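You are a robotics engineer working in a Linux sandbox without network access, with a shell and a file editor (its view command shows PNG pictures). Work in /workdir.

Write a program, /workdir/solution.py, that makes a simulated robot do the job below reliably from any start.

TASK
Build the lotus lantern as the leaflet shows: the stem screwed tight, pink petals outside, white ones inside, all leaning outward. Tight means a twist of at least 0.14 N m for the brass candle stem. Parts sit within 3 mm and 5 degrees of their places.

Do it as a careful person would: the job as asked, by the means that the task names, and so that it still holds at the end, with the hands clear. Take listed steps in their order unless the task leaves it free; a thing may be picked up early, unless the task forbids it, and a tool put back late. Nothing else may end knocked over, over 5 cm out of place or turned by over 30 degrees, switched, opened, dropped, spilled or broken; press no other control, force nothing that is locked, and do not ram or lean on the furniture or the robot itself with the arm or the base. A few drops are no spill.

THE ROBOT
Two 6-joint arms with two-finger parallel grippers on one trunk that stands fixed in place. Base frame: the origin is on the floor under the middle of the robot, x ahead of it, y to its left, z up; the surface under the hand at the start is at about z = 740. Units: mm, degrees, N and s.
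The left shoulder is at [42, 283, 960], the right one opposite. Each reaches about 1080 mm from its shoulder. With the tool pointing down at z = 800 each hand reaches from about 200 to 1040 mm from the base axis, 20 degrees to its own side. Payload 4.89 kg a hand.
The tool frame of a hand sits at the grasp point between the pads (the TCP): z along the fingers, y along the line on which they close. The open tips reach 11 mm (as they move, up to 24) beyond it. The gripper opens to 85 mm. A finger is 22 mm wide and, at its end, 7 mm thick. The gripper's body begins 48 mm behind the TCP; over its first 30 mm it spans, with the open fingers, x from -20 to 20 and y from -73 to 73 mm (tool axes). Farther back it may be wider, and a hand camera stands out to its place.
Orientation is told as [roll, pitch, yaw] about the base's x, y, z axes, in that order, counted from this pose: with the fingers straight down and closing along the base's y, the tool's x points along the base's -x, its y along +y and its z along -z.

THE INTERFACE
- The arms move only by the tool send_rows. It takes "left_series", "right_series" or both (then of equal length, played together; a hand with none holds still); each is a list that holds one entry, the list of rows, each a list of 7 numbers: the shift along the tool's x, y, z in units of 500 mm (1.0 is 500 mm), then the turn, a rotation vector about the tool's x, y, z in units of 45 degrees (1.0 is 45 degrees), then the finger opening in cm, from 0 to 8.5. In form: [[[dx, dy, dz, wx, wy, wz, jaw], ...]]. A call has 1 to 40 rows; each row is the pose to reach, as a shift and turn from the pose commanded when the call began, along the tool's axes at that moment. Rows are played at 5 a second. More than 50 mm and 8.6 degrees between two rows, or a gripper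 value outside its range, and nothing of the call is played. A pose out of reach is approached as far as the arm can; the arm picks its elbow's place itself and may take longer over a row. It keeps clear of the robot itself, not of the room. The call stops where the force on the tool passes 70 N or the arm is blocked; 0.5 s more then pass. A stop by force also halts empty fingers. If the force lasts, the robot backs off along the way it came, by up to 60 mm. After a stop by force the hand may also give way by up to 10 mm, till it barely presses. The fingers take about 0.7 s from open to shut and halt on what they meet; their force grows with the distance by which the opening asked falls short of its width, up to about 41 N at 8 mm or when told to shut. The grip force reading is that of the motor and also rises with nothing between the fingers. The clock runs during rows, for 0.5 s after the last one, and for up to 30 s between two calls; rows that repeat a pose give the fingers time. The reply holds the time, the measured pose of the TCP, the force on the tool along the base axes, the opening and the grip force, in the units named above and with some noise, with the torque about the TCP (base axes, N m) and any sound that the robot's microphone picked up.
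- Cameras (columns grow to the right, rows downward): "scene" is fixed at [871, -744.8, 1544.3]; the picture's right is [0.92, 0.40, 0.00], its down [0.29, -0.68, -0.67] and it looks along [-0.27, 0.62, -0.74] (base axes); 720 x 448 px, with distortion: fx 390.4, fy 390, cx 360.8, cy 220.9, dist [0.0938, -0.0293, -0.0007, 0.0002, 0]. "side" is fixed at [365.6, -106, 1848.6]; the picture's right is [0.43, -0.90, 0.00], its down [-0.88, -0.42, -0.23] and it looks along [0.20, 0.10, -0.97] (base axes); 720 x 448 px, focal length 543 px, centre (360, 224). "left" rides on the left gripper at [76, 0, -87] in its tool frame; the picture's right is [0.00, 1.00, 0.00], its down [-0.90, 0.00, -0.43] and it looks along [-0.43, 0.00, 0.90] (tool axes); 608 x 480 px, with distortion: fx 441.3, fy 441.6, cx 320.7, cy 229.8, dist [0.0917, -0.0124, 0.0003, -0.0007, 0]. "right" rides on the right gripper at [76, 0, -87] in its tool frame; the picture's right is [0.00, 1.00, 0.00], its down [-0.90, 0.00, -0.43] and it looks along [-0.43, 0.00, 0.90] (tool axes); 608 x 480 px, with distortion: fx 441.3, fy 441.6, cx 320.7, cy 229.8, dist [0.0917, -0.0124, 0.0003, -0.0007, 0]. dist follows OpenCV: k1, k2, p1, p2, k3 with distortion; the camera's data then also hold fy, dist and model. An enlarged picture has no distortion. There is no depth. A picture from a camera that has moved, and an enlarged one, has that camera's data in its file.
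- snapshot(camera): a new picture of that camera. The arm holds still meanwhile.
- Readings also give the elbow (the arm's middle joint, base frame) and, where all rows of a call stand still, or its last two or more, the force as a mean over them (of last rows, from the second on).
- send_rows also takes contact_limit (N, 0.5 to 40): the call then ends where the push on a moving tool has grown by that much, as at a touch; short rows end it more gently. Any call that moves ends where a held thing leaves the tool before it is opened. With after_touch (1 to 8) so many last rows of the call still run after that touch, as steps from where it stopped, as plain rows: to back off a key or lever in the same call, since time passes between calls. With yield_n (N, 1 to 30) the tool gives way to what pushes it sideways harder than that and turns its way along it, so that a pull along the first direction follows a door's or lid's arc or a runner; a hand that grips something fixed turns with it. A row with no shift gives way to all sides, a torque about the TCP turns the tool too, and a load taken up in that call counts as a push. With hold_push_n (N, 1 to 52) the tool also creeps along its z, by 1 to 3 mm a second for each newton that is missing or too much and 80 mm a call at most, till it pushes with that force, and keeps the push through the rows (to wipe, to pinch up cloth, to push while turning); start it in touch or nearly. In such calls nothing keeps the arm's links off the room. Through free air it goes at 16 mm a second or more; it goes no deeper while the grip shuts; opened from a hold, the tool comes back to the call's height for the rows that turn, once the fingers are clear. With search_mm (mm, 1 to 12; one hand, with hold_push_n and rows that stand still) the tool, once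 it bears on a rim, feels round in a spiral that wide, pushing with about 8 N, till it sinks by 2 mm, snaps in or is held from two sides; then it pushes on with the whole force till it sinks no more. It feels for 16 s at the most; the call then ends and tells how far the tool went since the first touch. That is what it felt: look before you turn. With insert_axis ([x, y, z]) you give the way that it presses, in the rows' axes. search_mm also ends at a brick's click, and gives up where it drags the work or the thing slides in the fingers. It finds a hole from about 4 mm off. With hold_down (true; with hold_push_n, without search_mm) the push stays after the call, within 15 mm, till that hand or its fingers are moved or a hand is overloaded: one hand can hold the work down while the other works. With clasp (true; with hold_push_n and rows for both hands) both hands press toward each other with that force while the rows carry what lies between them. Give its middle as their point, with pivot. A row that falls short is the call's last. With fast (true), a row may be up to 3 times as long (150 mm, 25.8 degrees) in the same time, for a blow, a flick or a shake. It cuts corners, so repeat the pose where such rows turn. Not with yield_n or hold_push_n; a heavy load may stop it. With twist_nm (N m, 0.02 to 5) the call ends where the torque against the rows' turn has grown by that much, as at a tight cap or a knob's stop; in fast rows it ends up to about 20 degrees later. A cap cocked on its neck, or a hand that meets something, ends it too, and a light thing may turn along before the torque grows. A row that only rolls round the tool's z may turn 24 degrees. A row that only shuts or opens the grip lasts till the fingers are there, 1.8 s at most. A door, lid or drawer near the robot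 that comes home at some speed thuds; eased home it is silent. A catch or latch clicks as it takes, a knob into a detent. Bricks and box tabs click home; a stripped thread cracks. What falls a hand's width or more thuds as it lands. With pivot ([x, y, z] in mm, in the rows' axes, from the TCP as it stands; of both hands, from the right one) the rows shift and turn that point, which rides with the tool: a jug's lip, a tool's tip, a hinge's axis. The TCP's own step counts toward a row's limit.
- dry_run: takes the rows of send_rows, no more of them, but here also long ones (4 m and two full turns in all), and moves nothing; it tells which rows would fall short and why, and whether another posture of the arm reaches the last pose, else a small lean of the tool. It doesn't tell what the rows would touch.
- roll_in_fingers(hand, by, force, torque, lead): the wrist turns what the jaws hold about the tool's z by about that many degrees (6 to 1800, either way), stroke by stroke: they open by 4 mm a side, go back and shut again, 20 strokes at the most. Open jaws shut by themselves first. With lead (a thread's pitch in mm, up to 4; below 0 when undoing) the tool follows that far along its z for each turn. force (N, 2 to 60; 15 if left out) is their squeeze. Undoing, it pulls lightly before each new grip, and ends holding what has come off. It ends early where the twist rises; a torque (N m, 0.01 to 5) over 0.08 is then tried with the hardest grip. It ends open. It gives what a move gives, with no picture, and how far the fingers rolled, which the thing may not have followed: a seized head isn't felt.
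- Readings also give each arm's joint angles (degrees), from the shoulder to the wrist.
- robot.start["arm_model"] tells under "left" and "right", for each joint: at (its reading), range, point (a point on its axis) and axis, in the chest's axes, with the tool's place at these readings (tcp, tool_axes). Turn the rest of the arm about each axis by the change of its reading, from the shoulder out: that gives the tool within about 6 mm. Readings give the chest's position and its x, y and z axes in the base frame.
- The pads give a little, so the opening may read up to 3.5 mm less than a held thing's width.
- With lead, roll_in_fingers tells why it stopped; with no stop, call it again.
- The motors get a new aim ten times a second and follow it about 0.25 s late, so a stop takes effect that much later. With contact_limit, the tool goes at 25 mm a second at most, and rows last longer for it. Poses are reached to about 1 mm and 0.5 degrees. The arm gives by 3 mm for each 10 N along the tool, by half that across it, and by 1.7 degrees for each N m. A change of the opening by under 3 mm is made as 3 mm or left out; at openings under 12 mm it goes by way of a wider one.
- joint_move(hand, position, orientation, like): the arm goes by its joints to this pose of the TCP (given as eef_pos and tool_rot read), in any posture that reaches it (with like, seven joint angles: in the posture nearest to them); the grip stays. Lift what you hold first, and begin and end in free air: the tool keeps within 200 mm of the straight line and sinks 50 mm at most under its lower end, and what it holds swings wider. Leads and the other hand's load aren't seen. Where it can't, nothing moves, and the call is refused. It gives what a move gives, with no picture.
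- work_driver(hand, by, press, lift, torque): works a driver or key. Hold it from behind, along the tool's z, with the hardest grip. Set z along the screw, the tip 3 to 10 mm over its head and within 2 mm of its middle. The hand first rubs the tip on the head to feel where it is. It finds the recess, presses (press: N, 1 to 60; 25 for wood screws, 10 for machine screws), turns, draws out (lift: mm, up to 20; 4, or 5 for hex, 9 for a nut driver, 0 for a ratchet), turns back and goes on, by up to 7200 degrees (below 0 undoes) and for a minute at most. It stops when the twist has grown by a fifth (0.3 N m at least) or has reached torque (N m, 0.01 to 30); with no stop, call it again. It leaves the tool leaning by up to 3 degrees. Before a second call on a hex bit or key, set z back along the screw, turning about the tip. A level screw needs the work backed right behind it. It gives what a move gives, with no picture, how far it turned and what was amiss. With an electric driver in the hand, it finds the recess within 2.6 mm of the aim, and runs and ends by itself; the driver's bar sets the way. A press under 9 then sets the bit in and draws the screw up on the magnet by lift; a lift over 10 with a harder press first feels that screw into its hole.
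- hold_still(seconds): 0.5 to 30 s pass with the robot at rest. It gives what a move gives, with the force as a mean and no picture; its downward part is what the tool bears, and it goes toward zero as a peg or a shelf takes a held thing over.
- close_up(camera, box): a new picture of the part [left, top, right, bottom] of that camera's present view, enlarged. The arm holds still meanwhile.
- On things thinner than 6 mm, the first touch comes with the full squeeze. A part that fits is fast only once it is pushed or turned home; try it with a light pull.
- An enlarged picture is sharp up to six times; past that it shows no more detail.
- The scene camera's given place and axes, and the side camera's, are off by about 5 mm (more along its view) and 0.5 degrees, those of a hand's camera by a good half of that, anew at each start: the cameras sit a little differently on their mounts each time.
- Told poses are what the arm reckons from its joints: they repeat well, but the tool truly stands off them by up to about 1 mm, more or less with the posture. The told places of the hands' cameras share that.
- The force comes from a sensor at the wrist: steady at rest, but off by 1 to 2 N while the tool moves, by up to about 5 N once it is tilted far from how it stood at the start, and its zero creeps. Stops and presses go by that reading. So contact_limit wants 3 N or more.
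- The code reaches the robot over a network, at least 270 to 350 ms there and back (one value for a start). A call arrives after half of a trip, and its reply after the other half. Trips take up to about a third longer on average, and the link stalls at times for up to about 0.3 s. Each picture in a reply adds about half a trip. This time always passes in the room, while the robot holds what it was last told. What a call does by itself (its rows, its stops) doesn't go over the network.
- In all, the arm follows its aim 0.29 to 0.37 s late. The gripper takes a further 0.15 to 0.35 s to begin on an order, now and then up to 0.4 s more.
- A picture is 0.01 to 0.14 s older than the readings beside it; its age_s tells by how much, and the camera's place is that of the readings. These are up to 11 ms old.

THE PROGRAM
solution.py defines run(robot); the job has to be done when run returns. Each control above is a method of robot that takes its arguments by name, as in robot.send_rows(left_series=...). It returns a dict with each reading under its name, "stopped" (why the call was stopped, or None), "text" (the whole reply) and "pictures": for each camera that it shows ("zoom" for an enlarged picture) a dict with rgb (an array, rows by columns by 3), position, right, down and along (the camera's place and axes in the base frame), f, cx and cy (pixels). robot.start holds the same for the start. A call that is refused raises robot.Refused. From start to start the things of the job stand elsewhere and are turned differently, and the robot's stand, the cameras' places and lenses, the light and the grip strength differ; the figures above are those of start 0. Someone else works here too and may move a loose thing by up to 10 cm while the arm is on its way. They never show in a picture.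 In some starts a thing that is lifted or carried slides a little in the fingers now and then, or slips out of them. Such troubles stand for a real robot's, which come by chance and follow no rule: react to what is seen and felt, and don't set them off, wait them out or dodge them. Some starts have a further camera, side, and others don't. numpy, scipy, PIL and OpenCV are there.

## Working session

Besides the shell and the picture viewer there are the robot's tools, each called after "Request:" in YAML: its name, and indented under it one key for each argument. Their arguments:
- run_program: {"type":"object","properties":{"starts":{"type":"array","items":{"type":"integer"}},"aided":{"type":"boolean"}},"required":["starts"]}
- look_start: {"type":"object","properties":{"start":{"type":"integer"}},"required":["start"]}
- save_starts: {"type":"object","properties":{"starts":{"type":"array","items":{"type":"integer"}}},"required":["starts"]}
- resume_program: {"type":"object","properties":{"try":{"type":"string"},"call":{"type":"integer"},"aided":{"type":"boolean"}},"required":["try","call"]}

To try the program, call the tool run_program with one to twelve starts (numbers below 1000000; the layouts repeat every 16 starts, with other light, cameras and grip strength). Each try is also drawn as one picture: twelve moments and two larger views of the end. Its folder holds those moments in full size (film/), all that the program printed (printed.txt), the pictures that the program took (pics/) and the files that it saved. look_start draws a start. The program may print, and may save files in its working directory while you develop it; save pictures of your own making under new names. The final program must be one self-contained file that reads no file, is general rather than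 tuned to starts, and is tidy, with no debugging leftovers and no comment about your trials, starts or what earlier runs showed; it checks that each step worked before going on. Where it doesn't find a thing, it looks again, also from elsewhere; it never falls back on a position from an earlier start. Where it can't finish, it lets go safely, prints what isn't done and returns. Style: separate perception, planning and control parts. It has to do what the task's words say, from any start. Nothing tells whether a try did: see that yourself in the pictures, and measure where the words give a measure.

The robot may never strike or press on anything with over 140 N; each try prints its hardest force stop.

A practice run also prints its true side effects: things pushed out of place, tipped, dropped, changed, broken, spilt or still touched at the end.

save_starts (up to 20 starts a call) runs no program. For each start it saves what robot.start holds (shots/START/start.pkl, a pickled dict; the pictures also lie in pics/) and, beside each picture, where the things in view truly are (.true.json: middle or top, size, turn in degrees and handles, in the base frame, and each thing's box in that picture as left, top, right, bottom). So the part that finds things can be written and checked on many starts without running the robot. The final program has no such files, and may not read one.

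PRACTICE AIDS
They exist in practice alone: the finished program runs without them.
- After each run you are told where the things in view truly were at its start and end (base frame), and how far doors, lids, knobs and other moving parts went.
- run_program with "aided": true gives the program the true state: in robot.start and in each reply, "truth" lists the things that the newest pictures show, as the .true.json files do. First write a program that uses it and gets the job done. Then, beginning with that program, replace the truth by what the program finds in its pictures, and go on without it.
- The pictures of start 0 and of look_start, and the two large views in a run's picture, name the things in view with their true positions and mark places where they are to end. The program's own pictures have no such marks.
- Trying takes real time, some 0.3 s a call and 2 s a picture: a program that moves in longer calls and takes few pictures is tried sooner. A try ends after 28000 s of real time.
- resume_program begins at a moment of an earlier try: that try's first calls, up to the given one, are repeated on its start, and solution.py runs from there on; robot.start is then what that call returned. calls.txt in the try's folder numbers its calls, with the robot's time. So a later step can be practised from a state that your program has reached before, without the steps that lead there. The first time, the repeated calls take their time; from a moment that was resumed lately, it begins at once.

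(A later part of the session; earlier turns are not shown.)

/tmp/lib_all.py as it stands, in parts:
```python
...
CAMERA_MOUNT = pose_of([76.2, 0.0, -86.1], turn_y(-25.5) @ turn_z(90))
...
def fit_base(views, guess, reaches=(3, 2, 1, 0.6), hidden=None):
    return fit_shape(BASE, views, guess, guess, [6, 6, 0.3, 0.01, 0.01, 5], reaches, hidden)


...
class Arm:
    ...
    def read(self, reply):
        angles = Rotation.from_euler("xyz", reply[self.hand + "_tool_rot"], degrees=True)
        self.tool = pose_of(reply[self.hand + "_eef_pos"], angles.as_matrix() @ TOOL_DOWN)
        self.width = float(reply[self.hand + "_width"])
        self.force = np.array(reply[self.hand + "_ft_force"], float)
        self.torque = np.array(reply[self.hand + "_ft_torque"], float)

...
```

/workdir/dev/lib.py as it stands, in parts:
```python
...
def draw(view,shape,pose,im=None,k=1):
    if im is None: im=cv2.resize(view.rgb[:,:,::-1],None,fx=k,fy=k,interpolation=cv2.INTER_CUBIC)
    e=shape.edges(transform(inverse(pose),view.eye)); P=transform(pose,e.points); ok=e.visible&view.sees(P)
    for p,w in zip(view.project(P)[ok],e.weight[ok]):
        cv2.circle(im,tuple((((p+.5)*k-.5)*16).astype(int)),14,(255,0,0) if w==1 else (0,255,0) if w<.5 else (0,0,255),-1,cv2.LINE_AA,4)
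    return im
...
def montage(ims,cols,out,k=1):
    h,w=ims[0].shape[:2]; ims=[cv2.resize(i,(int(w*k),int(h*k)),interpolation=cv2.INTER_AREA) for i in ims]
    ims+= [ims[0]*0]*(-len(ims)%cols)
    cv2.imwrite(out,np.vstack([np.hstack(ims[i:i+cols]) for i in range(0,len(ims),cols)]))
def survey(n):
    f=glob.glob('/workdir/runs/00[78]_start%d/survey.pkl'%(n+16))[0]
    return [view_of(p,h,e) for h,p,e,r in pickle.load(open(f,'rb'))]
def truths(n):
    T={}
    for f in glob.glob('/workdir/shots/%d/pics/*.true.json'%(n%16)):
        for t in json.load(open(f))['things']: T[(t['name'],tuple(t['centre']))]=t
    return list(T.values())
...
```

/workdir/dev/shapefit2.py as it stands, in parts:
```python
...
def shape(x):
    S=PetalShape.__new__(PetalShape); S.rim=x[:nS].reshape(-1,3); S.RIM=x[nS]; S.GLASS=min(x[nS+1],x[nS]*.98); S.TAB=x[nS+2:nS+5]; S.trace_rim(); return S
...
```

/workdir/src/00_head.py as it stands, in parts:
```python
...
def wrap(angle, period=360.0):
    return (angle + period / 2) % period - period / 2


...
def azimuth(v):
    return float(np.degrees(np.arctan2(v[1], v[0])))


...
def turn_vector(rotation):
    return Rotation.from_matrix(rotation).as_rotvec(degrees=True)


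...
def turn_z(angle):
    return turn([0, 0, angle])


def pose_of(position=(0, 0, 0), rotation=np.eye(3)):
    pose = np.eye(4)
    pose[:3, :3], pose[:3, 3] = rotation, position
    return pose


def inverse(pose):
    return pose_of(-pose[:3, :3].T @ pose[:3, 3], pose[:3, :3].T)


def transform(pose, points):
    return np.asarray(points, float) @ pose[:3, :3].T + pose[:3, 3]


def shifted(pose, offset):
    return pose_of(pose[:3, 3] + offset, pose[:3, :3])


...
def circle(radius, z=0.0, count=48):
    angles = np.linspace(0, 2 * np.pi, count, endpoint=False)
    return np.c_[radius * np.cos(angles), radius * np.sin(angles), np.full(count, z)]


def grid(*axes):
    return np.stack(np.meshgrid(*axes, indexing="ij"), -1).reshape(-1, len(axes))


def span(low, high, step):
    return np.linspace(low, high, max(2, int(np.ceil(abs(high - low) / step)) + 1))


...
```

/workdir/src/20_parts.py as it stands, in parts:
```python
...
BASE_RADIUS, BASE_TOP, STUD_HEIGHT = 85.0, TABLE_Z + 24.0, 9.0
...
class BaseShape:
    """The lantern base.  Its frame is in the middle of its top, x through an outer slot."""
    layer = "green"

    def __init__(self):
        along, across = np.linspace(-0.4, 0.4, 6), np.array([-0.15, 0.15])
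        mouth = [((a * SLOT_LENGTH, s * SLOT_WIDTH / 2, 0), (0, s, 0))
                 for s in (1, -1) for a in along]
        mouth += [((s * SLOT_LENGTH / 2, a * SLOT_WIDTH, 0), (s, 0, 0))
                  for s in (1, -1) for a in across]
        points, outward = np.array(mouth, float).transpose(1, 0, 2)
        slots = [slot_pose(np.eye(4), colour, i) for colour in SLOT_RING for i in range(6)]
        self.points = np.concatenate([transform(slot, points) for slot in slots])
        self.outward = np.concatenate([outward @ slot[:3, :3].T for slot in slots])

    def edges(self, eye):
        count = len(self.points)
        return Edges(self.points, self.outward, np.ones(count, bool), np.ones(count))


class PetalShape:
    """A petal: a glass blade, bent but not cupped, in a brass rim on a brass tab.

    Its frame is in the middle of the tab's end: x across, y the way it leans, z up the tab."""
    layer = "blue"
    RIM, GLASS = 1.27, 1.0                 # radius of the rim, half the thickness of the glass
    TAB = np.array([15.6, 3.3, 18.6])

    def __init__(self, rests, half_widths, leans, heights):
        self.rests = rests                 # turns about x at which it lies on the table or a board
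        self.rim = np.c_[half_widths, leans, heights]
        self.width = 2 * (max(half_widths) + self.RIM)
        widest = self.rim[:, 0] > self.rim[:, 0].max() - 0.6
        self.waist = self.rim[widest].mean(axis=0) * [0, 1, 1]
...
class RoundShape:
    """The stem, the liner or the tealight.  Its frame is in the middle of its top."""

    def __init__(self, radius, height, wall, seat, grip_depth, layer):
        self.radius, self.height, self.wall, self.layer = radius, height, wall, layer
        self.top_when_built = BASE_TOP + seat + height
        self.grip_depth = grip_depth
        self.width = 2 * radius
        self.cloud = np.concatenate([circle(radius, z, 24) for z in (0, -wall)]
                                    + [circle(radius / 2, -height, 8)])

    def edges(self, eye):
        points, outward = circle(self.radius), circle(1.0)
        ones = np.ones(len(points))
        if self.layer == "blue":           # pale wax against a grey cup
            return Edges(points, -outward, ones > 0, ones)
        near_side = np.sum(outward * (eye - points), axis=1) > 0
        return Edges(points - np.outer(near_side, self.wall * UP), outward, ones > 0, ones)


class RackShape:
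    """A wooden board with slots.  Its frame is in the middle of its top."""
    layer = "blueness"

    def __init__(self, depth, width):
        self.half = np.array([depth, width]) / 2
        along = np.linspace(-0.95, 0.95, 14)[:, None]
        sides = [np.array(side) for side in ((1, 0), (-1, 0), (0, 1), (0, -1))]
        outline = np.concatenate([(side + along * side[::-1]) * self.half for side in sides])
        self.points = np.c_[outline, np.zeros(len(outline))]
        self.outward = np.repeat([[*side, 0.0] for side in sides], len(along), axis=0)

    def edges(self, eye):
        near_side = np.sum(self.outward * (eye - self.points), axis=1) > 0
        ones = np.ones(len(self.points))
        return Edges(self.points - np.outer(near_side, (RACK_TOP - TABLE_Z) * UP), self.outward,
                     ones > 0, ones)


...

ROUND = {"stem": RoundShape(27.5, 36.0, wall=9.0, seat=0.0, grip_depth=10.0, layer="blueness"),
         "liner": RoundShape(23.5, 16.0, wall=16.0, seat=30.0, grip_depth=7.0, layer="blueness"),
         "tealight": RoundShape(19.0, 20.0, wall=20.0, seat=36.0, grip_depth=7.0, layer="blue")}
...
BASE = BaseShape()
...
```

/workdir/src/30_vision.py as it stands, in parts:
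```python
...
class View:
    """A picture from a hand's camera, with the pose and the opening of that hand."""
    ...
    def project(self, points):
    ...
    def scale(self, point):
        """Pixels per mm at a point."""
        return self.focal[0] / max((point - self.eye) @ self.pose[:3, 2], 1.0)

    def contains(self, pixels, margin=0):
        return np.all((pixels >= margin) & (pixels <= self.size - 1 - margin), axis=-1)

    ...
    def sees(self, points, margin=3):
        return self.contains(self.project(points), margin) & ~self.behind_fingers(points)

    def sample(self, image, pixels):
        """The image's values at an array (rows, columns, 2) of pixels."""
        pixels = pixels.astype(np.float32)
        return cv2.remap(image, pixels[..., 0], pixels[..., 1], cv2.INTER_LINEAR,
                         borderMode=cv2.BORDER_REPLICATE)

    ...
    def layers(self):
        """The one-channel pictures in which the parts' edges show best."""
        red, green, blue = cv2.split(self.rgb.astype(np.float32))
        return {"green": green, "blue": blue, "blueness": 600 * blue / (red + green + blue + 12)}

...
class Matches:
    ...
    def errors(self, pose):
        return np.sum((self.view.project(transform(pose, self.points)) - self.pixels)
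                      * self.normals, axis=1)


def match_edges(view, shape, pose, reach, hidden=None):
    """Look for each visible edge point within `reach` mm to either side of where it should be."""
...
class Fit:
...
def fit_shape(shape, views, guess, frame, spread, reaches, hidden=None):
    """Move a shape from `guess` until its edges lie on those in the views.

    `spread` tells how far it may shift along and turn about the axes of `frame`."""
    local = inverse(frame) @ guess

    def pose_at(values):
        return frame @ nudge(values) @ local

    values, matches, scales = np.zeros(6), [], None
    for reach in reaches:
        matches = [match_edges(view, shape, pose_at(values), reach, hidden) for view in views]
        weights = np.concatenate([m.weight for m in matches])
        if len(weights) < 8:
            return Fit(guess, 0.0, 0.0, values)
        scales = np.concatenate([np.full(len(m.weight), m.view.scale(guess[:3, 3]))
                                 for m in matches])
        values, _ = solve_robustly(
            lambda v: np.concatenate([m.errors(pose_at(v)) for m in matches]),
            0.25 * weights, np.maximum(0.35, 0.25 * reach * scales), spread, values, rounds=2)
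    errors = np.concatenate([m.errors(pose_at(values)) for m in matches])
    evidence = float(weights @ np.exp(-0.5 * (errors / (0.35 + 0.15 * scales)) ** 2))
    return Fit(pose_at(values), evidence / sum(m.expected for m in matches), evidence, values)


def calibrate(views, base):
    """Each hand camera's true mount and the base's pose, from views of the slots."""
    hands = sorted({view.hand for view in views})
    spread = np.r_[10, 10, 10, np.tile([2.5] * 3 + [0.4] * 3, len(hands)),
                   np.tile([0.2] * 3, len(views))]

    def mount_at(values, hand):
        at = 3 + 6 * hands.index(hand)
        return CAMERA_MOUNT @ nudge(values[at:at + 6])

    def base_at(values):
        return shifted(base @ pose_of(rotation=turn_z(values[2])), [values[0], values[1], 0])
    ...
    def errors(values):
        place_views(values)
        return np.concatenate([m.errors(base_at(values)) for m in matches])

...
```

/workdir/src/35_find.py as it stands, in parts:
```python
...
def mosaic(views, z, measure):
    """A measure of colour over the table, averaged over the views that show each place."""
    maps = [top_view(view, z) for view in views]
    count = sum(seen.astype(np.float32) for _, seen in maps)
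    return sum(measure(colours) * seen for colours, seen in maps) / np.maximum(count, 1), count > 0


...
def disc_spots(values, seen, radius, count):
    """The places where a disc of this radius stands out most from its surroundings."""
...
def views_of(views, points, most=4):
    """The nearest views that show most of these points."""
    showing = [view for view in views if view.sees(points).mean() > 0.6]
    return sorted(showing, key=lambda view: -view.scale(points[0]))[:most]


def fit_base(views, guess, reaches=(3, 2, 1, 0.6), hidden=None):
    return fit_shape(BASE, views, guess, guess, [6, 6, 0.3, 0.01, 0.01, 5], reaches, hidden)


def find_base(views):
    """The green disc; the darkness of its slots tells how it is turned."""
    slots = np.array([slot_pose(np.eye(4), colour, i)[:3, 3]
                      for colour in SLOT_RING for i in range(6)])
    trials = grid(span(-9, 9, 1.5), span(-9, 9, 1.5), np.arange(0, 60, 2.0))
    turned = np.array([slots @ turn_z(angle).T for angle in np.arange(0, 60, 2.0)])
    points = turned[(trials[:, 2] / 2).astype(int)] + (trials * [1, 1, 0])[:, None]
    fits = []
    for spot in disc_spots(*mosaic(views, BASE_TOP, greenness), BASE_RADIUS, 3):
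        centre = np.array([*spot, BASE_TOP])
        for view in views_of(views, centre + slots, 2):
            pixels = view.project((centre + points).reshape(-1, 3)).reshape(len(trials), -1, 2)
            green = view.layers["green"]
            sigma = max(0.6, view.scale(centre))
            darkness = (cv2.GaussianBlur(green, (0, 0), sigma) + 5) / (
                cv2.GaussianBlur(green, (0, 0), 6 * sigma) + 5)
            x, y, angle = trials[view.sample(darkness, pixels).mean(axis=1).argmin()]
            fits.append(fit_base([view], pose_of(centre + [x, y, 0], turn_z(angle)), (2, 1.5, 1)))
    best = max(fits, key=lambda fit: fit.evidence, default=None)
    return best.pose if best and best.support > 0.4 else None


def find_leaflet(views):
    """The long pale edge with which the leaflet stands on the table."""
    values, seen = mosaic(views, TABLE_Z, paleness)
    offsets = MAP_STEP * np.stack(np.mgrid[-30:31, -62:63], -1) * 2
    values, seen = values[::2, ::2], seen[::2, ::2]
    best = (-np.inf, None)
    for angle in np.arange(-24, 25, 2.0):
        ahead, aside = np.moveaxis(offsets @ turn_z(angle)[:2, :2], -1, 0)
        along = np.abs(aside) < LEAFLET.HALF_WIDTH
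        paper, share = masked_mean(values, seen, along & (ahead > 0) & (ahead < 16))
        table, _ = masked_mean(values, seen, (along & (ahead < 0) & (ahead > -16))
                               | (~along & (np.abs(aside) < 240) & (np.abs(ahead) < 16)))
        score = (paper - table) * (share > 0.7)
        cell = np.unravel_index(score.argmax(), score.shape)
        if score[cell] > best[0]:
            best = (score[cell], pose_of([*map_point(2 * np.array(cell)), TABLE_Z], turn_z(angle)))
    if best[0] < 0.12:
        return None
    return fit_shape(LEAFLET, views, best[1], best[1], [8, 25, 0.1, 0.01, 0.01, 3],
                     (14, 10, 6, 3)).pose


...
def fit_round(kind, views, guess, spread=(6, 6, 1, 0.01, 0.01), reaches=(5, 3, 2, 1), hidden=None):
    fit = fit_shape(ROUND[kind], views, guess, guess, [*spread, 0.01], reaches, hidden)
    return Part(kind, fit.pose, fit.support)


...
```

```bash
cd /workdir; cat >> dev/lib.py <<'E'
def unpack(d):
    v=View.__new__(View); v.__dict__.update(d); return v
def calibrated(n):
    f='/tmp/cal%d.pkl'%n
    vs,cal,base,truth=pickle.load(open(glob.glob('/workdir/runs/01[45]_start%d/survey.pkl'%(n+32))[0],'rb'))
    vs=[unpack(d) for d in vs]; cal=[unpack(d) for d in cal]
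    if not os.path.exists(f): pickle.dump(calibrate(cal,base),open(f,'wb'))
    m,base,k=pickle.load(open(f,'rb'))
    for v in vs+cal: v.pose=v.tool@m[v.hand]
    return vs,cal,base,m,k
E
cat > /tmp/t1.py <<'E'
exec(open('/workdir/dev/lib.py').read())
for n in range(16):
    vs,cal,base,m,k=calibrated(n); T=truths(n); tb=[t for t in T if 'base' in t['name']][0]
    s=' '.join('%.1f'%np.linalg.norm(fit_base([v],base).values[:2]) if v.sees(transform(base,circle(70))).all() else '-' for v in vs)
    print(n,k,base[:2,3]-tb['centre'][:2],round(wrap(azimuth(base[:3,0])-tb['yaw'],60),1),[( (inverse(CAMERA_MOUNT)@v)[:3,3].round(1).tolist(),turn_vector(CAMERA_MOUNT[:3,:3].T@v[:3,:3]).round(2).tolist()) for v in m.values()],s)
print(T[0]); print({t['name'] for t in T})
E
OMP_NUM_THREADS=1 python3 /tmp/t1.py; python3 dev/mont.py 2>/dev/null; cat dev/mont.py
```

```text
0 6 [-0.1  -0.27] -0.6 [([2.2, 0.8, -0.5], [0.36, 0.13, -0.15]), ([-0.7, -0.1, 3.4], [0.03, -0.08, -0.04])] - - - - - -
1 6 [-0.22 -0.1 ] 0.5 [([0.6, 1.3, 2.6], [-0.13, -0.03, 0.22]), ([-1.4, 1.9, 3.3], [-0.33, -0.02, 0.01])] - - - - - -
2 6 [ 0.14 -0.13] 0.1 [([0.5, -0.8, 1.0], [-0.29, -0.16, 0.38]), ([-0.5, -2.4, 0.9], [-0.18, -0.13, 0.18])] 0.9 - - - - -
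3 5 [0.18 0.19] -0.1 [([1.5, -0.3, 5.4], [-0.03, 0.32, -0.23]), ([0.0, 2.1, -1.9], [-0.08, -0.16, 0.29])] - - - - - -
4 5 [ 0.53 -0.17] 0.1 [([-0.8, 0.8, 1.2], [-0.14, 0.01, -0.01]), ([0.6, -3.1, -8.0], [0.24, -0.11, -0.27])] - - - 1.0 - -
5 6 [ 0.74 -0.25] -0.5 [([-0.8, -1.5, 0.3], [0.09, -0.19, 0.34]), ([-1.4, -6.5, 1.3], [-0.06, 0.26, -0.04])] - - - 0.5 - -
6 6 [ 0.74 -0.4 ] 0.3 [([-0.5, 0.1, 3.9], [0.13, 0.34, -0.1]), ([-0.8, 0.5, 3.9], [-0.01, 0.03, 0.05])] - - - 0.5 - -
7 6 [-0.41 -0.03] -0.2 [([1.3, 0.7, 0.6], [0.0, 0.06, 0.24]), ([-2.0, -2.8, -5.1], [0.11, 0.02, 0.34])] - - 0.8 - - -
8 3 [-0.29 -0.1 ] 0.2 [([-1.9, 2.6, 4.4], [-0.47, -0.06, -0.02]), ([2.0, -0.9, 2.9], [-0.0, -0.18, -0.16])] - - - - - -
9 6 [ 0.41 -0.4 ] 0.1 [([-2.4, 1.0, 1.3], [-0.06, 0.06, 0.22]), ([1.5, -0.1, -6.6], [-0.37, -0.01, 0.09])] - - - 0.8 - -
10 6 [ 0.08 -0.11] 0.1 [([-0.6, -0.7, -7.9], [-0.21, 0.33, -0.0]), ([1.6, 0.1, -2.8], [-0.14, 0.11, 0.15])] - - - - - -
11 5 [-0.04  0.09] 0.4 [([2.7, 2.3, 5.5], [-0.07, 0.05, -0.48]), ([0.2, 2.7, -1.1], [-0.13, 0.19, 0.0])] - - 2.2 - - -
12 6 [-0.15 -0.49] 0.1 [([-1.7, -1.1, -1.6], [-0.2, 0.13, -0.25]), ([2.8, -1.2, -0.6], [0.13, 0.15, 0.19])] - - 0.5 - - -
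13 6 [0.26 0.01] -0.1 [([0.9, -0.6, -4.6], [0.01, -0.09, -0.09]), ([-0.7, 1.7, 1.1], [-0.4, -0.21, -0.19])] - - 0.5 - - -
14 6 [-0.21  0.37] -0.0 [([-0.1, -0.0, 3.1], [0.06, -0.03, 0.05]), ([2.4, -0.7, -4.0], [-0.05, 0.02, 0.16])] - - 0.9 - - -
15 6 [ 0.12 -0.22] -0.0 [([-0.7, -1.8, -0.2], [0.02, -0.31, 0.32]), ([1.0, 2.1, -5.6], [-0.01, -0.05, -0.16])] - 0.8 - - - -
{'name': 'lantern base', 'centre': [747.0, -115.0, 756.0], 'size': [170.0, 170.0, 33.0], 'yaw': -90.0, 'tilt': 0, 'foot_top_z': [740.0, 773.0], 'box': [-6, 245, 133, 390]}
{'tall tealight', 'white petal', 'pink petal', 'brass candle stem', 'amber glass liner', 'lantern base'}
import sys,cv2,numpy as np
out=sys.argv[1]; cols=int(sys.argv[2]); fs=sys.argv[3:]
sc=1.0
if fs[0].startswith('x'): sc=float(fs[0][1:]); fs=fs[1:]
ims=[cv2.imread(f) for f in fs]
h=max(i.shape[0] for i in ims); w=max(i.shape[1] for i in ims)
rows=(len(ims)+cols-1)//cols
M=np.zeros((rows*h,cols*w,3),np.uint8)
for k,(i,f) in enumerate(zip(ims,fs)):
    i=i.copy(); cv2.putText(i,f.split('/')[-1][:-4],(4,int(16/sc)),0,0.5/sc,(0,255,255),max(1,int(1/sc)))
    M[k//cols*h:k//cols*h+i.shape[0],k%cols*w:k%cols*w+i.shape[1]]=i
if sc!=1: M=cv2.resize(M,None,fx=sc,fy=sc,interpolation=cv2.INTER_AREA)
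cv2.imwrite(out,M); print(M.shape)
```

```bash
cd /workdir; cat > /tmp/t1.py <<'E'
exec(open('/workdir/dev/lib.py').read())
ims=[]
for n in (3,4,8,11):
    vs,cal,base,truth=pickle.load(open(glob.glob('/workdir/runs/01[45]_start%d/survey.pkl'%(n+32))[0],'rb'))
    cal=[unpack(d) for d in cal]
    for view in cal:
        fit = fit_shape(BASE, [view], base, base, [5, 5, 3, 0.3, 0.3, 3], (4, 3, 2, 1, 0.6))
        print(n,round(fit.support,2),fit.values)
        if fit.support<.55: ims.append(draw(view,BASE,fit.pose))
montage(ims,3,'v/a.png',.8)
E
OMP_NUM_THREADS=1 python3 /tmp/t1.py
```

```text
3 0.94 [ 0.04 -3.73  4.79 -0.16  0.06 -0.67]
3 0.13 [ 1.38  0.01 -1.18 -0.08  0.01  0.1 ]
3 0.93 [ 1.21  1.07  4.66  0.04  0.1  -0.69]
3 0.99 [ 2.95 -0.82 -2.71  0.01  0.09  0.01]
3 0.99 [ 1.53 -3.11 -2.3  -0.04  0.18  0.01]
3 0.99 [ 4.4  -1.28 -2.9   0.07 -0.    0.03]
4 0.07 [ 0.2  -2.89  0.3   0.   -0.    0.15]
4 0.98 [-6.24  4.94  0.95 -0.11  0.13  0.25]
4 0.99 [-3.37  7.11  0.15  0.1  -0.04  0.2 ]
4 0.99 [ 1.71  1.96 -5.24  0.03 -0.27  0.  ]
4 0.98 [-0.36  9.14 -7.03  0.11  0.01 -0.  ]
4 0.98 [-6.38 -2.23 -4.25 -0.24 -0.19  0.05]
8 0.99 [ 1.39  1.22  1.72  0.09  0.38 -0.04]
8 0.98 [ 2.94 -5.49  3.62 -0.28  0.2  -0.04]
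8 0.1 [ 2.46  1.3  -0.11  0.01  0.05  0.63]
8 0.13 [ 2.17 -0.31  3.25  0.06 -0.01  0.53]
8 0.06 [ 0.47 -0.91 -1.28  0.01  0.03 -0.16]
8 0.98 [ 5.83 -1.17  2.98  0.06 -0.23 -0.06]
11 0.99 [-0.96  1.32  3.88  0.1  -0.13  0.03]
11 0.99 [ 3.08 -3.45  5.03  0.01  0.08  0.01]
11 0.99 [ 3.88  6.64  2.95  0.01 -0.27  0.06]
11 0.96 [ 1.72  1.84 -2.63 -0.16  0.06  0.4 ]
11 0.94 [ 3.   -1.32 -1.76 -0.08  0.05  0.46]
11 0.11 [ 0.35  2.03  3.03  0.06 -0.09  0.38]
```

View /workdir/v/a.png

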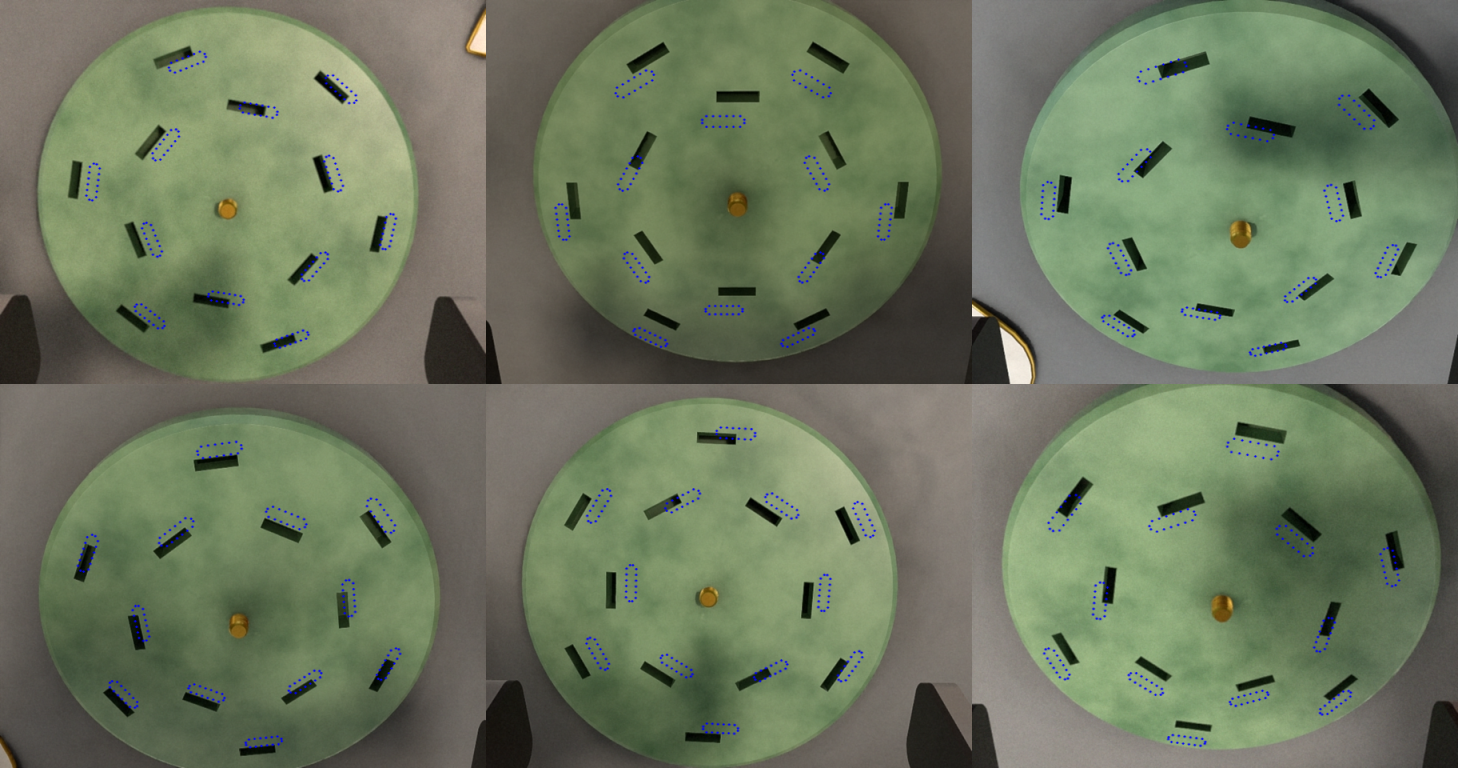

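```bash
cd /workdir; python3 - <<'E'
import re
s=open('src/30_vision.py').read()
i=s.index('def calibrate(views, base):')
cal=s[i:]; s=s[:i].rstrip('\n')+'\n'
open('src/30_vision.py','w').write(s)
f=open('src/35_find.py').read()
a=f.index('def fit_base('); b=f.index('def find_leaflet(')
new='''def fit_base(views, guess, reaches=(3, 2, 1, 0.6), hidden=None):
    return fit_shape(BASE, views, guess, guess, [6, 6, 0.3, 0.01, 0.01, 5], reaches, hidden)


def darkest_slots(view, guess, shift, twist):
    """The pose, within this shift and twist of the guess, that puts the slots on dark spots."""
    shifts = grid(span(-shift, shift, 1.5), span(-shift, shift, 1.5), [0])
    poses = [guess @ pose_of(rotation=turn_z(angle)) for angle in span(-twist, twist, 2)]
    points = np.array([transform(pose, BASE.slots) for pose in poses])[:, None] + shifts[:, None]
    pixels = view.project(points.reshape(-1, 3)).reshape(len(poses), -1, 2)
    green, sigma = view.layers["green"], max(0.6, view.scale(guess[:3, 3]))
    darkness = ((cv2.GaussianBlur(green, (0, 0), sigma) + 5)
                / (cv2.GaussianBlur(green, (0, 0), 6 * sigma) + 5))
    score = np.where(view.contains(pixels), np.minimum(view.sample(darkness, pixels), 1), 1)
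    score = score.reshape(points.shape[:3]).sum(axis=2)
    angle, spot = np.unravel_index(score.argmin(), score.shape)
    return shifted(poses[angle], shifts[spot])


def find_base(views):
    """The green disc; its slots tell how it is turned, but for steps of 60 degrees."""
    fits = []
    for spot in disc_spots(*mosaic(views, BASE_TOP, greenness), BASE_RADIUS, 3):
        guess = pose_of([*spot, BASE_TOP])
        fits += [fit_base([view], darkest_slots(view, guess, 15, 30), (2, 1.5, 1))
                 for view in views_of(views, transform(guess, BASE.slots), 2)]
    best = max(fits, key=lambda fit: fit.evidence, default=None)
    return best.pose if best and best.support > 0.3 else None


'''
cal=cal.replace('''        fit = fit_shape(BASE, [view], base, base, [5, 5, 3, 0.3, 0.3, 3], (4, 3, 2, 1, 0.6))
        found = match_edges(view, BASE, fit.pose, 0.6)
        if fit.support > 0.5:
            matches.append(found)
''','''        guess = darkest_slots(view, base, 18, 4)
        fit = fit_shape(BASE, [view], guess, guess, [5, 5, 5, 0.3, 0.3, 3], (3, 2, 1, 0.6))
        if fit.support > 0.5:
            matches.append(match_edges(view, BASE, fit.pose, 0.6))
''').replace("np.tile([2.5] * 3 + [0.4] * 3, len(hands))","np.tile([2, 2, 5, 0.3, 0.3, 0.3], len(hands))")
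f=f[:a]+new+cal.rstrip('\n')+'\n\n\n'+f[b:]
open('src/35_find.py','w').write(f)
p=open('src/20_parts.py').read()
p=p.replace('''        self.points = np.concatenate([transform(slot, points) for slot in slots])
''','''        self.slots = np.array([slot[:3, 3] for slot in slots])
        self.points = np.concatenate([transform(slot, points) for slot in slots])
''')
open('src/20_parts.py','w').write(p)
E
rm /tmp/cal*.pkl
cat > /tmp/t1.py <<'E'
exec(open('/workdir/dev/lib.py').read())
ims=[]
for n in range(16):
    vs,cal,base,m,k=calibrated(n); T=truths(n); tb=[t for t in T if 'base' in t['name']][0]
    b=find_base(vs); out=[]
    for kind,S in ROUND.items():
        t=[t for t in T if kind in t['name']][0]; g=pose_of(np.array(t['centre'])+[0,0,S.height/2])
        near=views_of(vs,transform(g,S.cloud)); p=fit_round(kind,near,g); out.append('%s %d %.2f (%.1f)'%(kind,len(near),p.support,np.linalg.norm(p.pose[:3,3]-g[:3,3])))
        v=near[0]; im=draw(v,S,g,k=3); c=(v.project(g[:3,3])[0]*3).astype(int); im=cv2.copyMakeBorder(im,110,110,110,110,0); ims.append(im[c[1]:c[1]+220,c[0]:c[0]+220])
    print(n,k,base[:2,3]-tb['centre'][:2],b[:2,3]-base[:2,3],out)
montage(ims,12,'v/a.png',.72)
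E
OMP_NUM_THREADS=1 python3 /tmp/t1.py
```

```text
0 6 [-0.1  -0.27] [-1.24 -1.03] ['stem 2 0.50 (2.9)', 'liner 2 0.52 (1.8)', 'tealight 2 0.78 (0.9)']
1 6 [-0.22 -0.1 ] [-0.4  -0.32] ['stem 2 0.64 (1.5)', 'liner 3 0.54 (0.3)', 'tealight 2 0.87 (0.3)']
2 6 [ 0.14 -0.12] [-0.62 -0.02] ['stem 2 0.44 (1.9)', 'liner 2 0.38 (1.7)', 'tealight 2 0.63 (0.5)']
3 6 [0.2  0.07] [ 0.05 -0.47] ['stem 2 0.43 (1.1)', 'liner 3 0.35 (0.3)', 'tealight 2 0.92 (0.8)']
4 6 [ 0.56 -0.17] [-0.86 -0.57] ['stem 1 0.73 (0.5)', 'liner 1 0.53 (0.7)', 'tealight 2 0.90 (1.2)']
5 6 [ 0.74 -0.25] [ 0.01 -0.46] ['stem 2 0.59 (1.2)', 'liner 2 0.47 (1.0)', 'tealight 1 0.79 (0.6)']
6 6 [ 0.75 -0.41] [-0.38 -0.16] ['stem 1 0.43 (2.0)', 'liner 1 0.53 (1.0)', 'tealight 2 0.80 (1.0)']
7 6 [-0.41 -0.03] [-0.6   0.02] ['stem 2 0.55 (1.5)', 'liner 2 0.50 (1.0)', 'tealight 1 0.96 (1.2)']
8 6 [-0.04 -0.06] [-0.62 -0.82] ['stem 4 0.53 (0.7)', 'liner 2 0.43 (1.4)', 'tealight 3 0.82 (1.0)']
9 6 [ 0.41 -0.4 ] [-0.94  0.11] ['stem 2 0.75 (0.4)', 'liner 4 0.35 (0.7)', 'tealight 2 0.70 (0.9)']
10 6 [ 0.07 -0.11] [ 0.89 -0.29] ['stem 3 0.46 (0.6)', 'liner 2 0.45 (1.5)', 'tealight 4 0.37 (1.2)']
11 6 [-0.13  0.31] [1.75 0.98] ['stem 2 0.51 (2.5)', 'liner 2 0.45 (1.7)', 'tealight 2 0.60 (2.9)']
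12 6 [-0.15 -0.5 ] [-0.6  -0.23] ['stem 2 0.54 (0.9)', 'liner 4 0.43 (0.3)', 'tealight 2 0.87 (0.6)']
13 6 [0.25 0.01] [-0.35 -0.23] ['stem 1 0.49 (1.7)', 'liner 1 0.47 (1.1)', 'tealight 1 0.84 (1.2)']
14 6 [-0.22  0.37] [-0.66  0.2 ] ['stem 2 0.57 (1.8)', 'liner 2 0.49 (1.5)', 'tealight 2 0.90 (1.6)']
15 6 [ 0.11 -0.21] [-0.33 -0.91] ['stem 3 0.50 (2.3)', 'liner 2 0.56 (1.2)', 'tealight 4 0.78 (1.4)']
```

View /workdir/v/a.png

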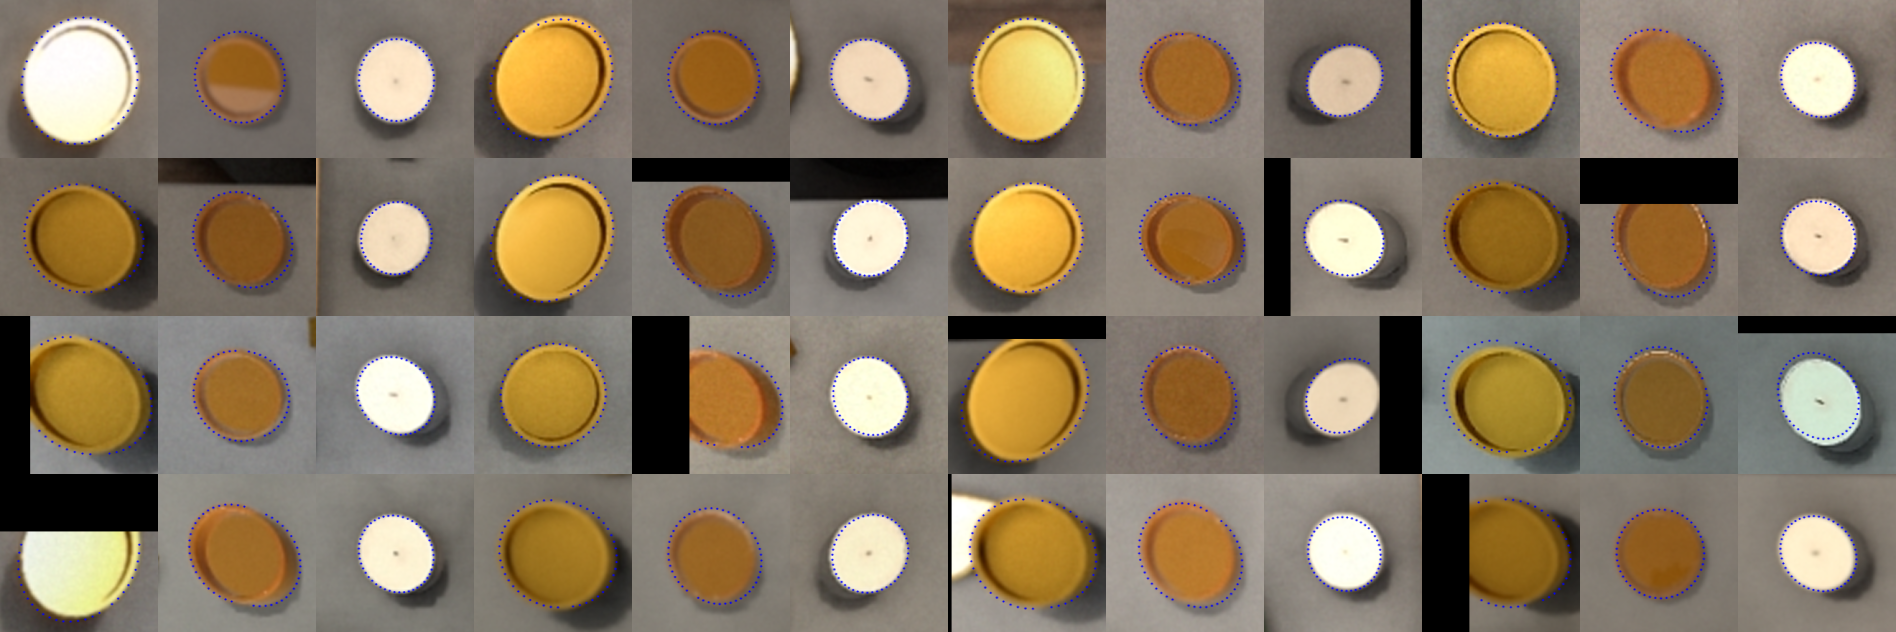

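```bash
cd /workdir; ls runs/009_start0/*.png; python3 dev/mont.py v/a.png 3 x0.8 runs/013_start0/stem_over.png runs/010_start0/{liner_held,tea_held,liner_in,liner_done,tea_done}.png
```

```text
runs/009_start0/film.png
runs/009_start0/stem_done.png
runs/009_start0/stem_held.png
runs/009_start0/stem_side0.png
runs/009_start0/stem_side1.png
runs/009_start0/stem_side2.png
runs/009_start0/stem_side3.png
runs/009_start0/stem_side4.png
runs/009_start0/stem_side5.png
runs/009_start0/stem_side6.png
runs/009_start0/stem_side7.png
(768, 1459, 3)
```

View /workdir/v/a.png

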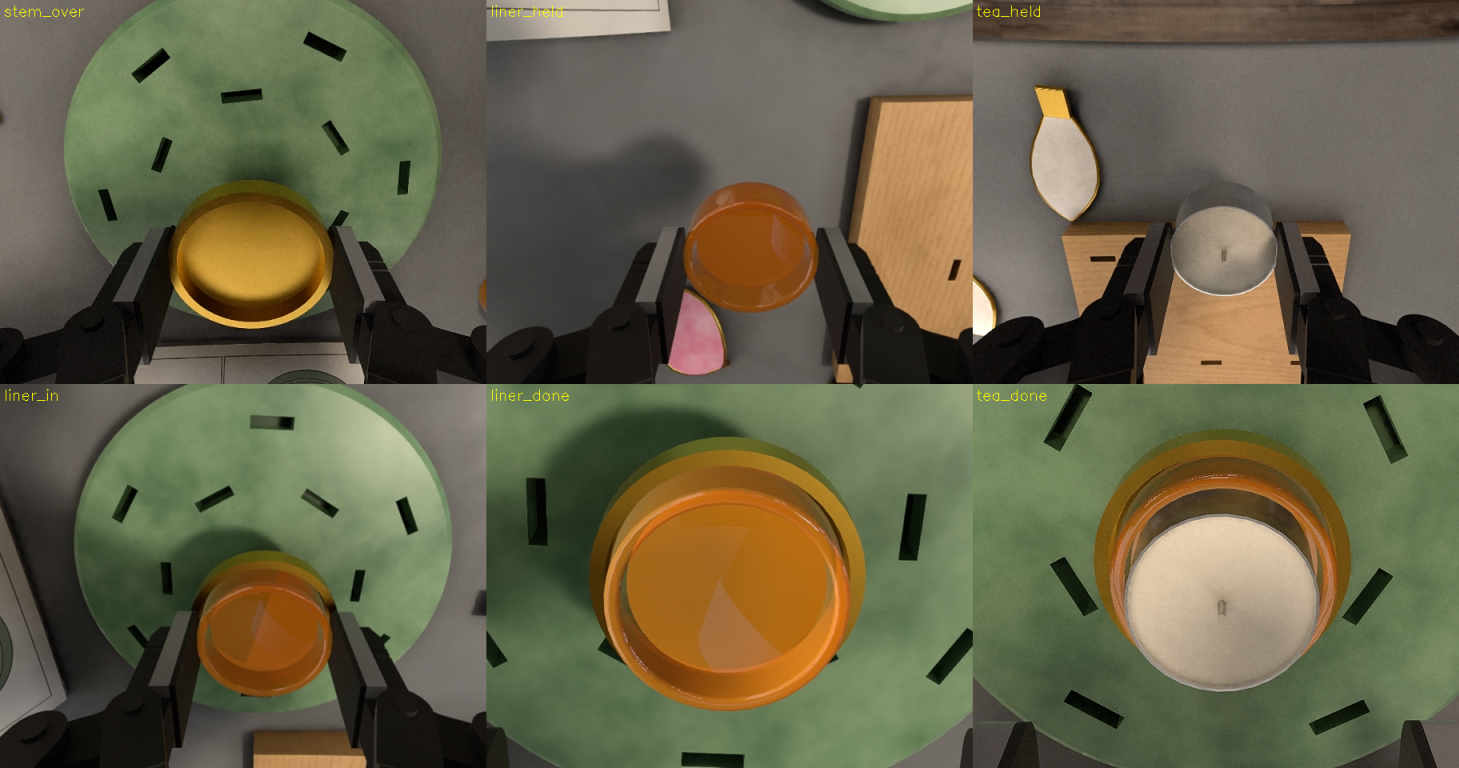

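```bash
cd /workdir; python3 - <<'E'
p=open('src/20_parts.py').read()
p=p.replace('''    """The lantern base.  Its frame is in the middle of its top, x through an outer slot."""
    layer = "green"
''','''    """The lantern base.  Its frame is in the middle of its top, x through an outer slot."""
    layer, slack = "green", 0.15
''').replace('''    layer = "blue"
    RIM,''','''    layer, slack = "blue", 0.15
    RIM,''').replace('''    """The stem, the liner or the tealight.  Its frame is in the middle of its top."""
''','''    """The stem, the liner or the tealight.  Its frame is in the middle of its top."""
    slack = 0.6
''').replace('''    layer = "blueness"

    def __init__(self, depth''','''    layer, slack = "greyness", 1.0

    def __init__(self, depth''').replace('''    layer = "blue"
    HALF''','''    layer, slack = "blue", 2.0
    HALF''').replace('layer="blueness"','layer="greyness"')
open('src/20_parts.py','w').write(p)
v=open('src/30_vision.py').read()
v=v.replace('''        return {"green": green, "blue": blue, "blueness": 600 * blue / (red + green + blue + 12)}''',
'''        glare = 2 * np.maximum(np.minimum(red, green) - 205, 0)
        return {"green": green, "blue": blue,
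                "greyness": 600 * blue / (red + green + blue + 12) - glare}''').replace("(0.35 + 0.15 * scales)","(0.4 + shape.slack * scales)")
open('src/30_vision.py','w').write(v)
E
cat > /tmp/t1.py <<'E'
exec(open('/workdir/dev/lib.py').read())
acc={k:[] for k in ROUND}; col={k:[] for k in list(ROUND)+['wood','table']}
for n in range(16):
    vs,cal,base,m,k=calibrated(n); T=truths(n); out=[]
    for kind,S in ROUND.items():
        t=[t for t in T if kind in t['name']][0]; g=pose_of(np.array(t['centre'])+[0,0,S.height/2])
        near=views_of(vs,transform(g,S.cloud)); p=fit_round(kind,near,g); out.append('%s %d %.2f (%.1f)'%(kind,len(near),p.support,np.linalg.norm(p.pose[:3,3]-g[:3,3])))
        for v in near:
            mm=match_edges(v,S,p.pose,2); acc[kind].append(np.median(mm.errors(p.pose)))
            col[kind].append(np.median(v.sample(v.colours,v.project(transform(g,circle(S.radius*.5)))[None])[0],axis=0))
    print(n,out)
for k in acc:
    c=np.array(col[k]); r=np.c_[c[:,0],c[:,1]/c[:,0],c[:,2]/c[:,0]]
    print(k,np.percentile(acc[k],[10,50,90]),'\n',np.percentile(r,[0,10,50,90,100],axis=0).T)
E
OMP_NUM_THREADS=1 python3 /tmp/t1.py
```

```text
0 ['stem 2 0.70 (1.2)', 'liner 2 0.77 (1.8)', 'tealight 2 0.91 (0.9)']
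1 ['stem 2 0.85 (1.5)', 'liner 3 0.78 (0.3)', 'tealight 2 0.96 (0.3)']
2 ['stem 2 0.75 (1.3)', 'liner 2 0.70 (1.7)', 'tealight 2 0.85 (0.5)']
3 ['stem 2 0.69 (1.1)', 'liner 3 0.67 (0.3)', 'tealight 2 0.98 (0.8)']
4 ['stem 1 0.88 (0.5)', 'liner 1 0.72 (0.7)', 'tealight 2 0.97 (1.2)']
5 ['stem 2 0.84 (1.2)', 'liner 2 0.73 (1.0)', 'tealight 1 0.93 (0.6)']
6 ['stem 1 0.82 (1.4)', 'liner 1 0.76 (1.0)', 'tealight 2 0.93 (1.0)']
7 ['stem 2 0.78 (1.5)', 'liner 2 0.74 (1.0)', 'tealight 1 0.99 (1.2)']
8 ['stem 4 0.80 (0.7)', 'liner 2 0.68 (1.4)', 'tealight 3 0.94 (1.0)']
9 ['stem 2 0.91 (0.4)', 'liner 4 0.65 (0.7)', 'tealight 2 0.86 (0.9)']
10 ['stem 3 0.74 (0.6)', 'liner 2 0.70 (1.5)', 'tealight 4 0.66 (1.2)']
11 ['stem 2 0.73 (2.5)', 'liner 2 0.73 (1.7)', 'tealight 2 0.81 (2.9)']
12 ['stem 2 0.85 (0.9)', 'liner 4 0.70 (0.3)', 'tealight 2 0.96 (0.6)']
13 ['stem 1 0.76 (1.7)', 'liner 1 0.69 (1.1)', 'tealight 1 0.95 (1.2)']
14 ['stem 2 0.77 (1.6)', 'liner 2 0.70 (1.5)', 'tealight 2 0.97 (1.6)']
15 ['stem 3 0.77 (2.3)', 'liner 2 0.79 (1.2)', 'tealight 4 0.92 (1.4)']
stem [-0.28  0.3   0.69] 
 [[1.   1.06 1.29 1.89 2.02]
 [0.74 0.75 0.77 0.79 1.05]
 [0.17 0.18 0.23 0.29 1.09]]
liner [0.34 0.58 1.  ] 
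 [[0.92 1.09 1.2  1.38 1.47]
 [0.62 0.66 0.68 0.7  0.81]
 [0.16 0.18 0.24 0.29 0.66]]
tealight [-0.46 -0.12  0.27] 
 [[1.65 1.82 1.97 2.09 2.15]
 [0.95 0.96 0.99 1.06 1.09]
 [0.87 0.88 0.92 1.01 1.07]]
```

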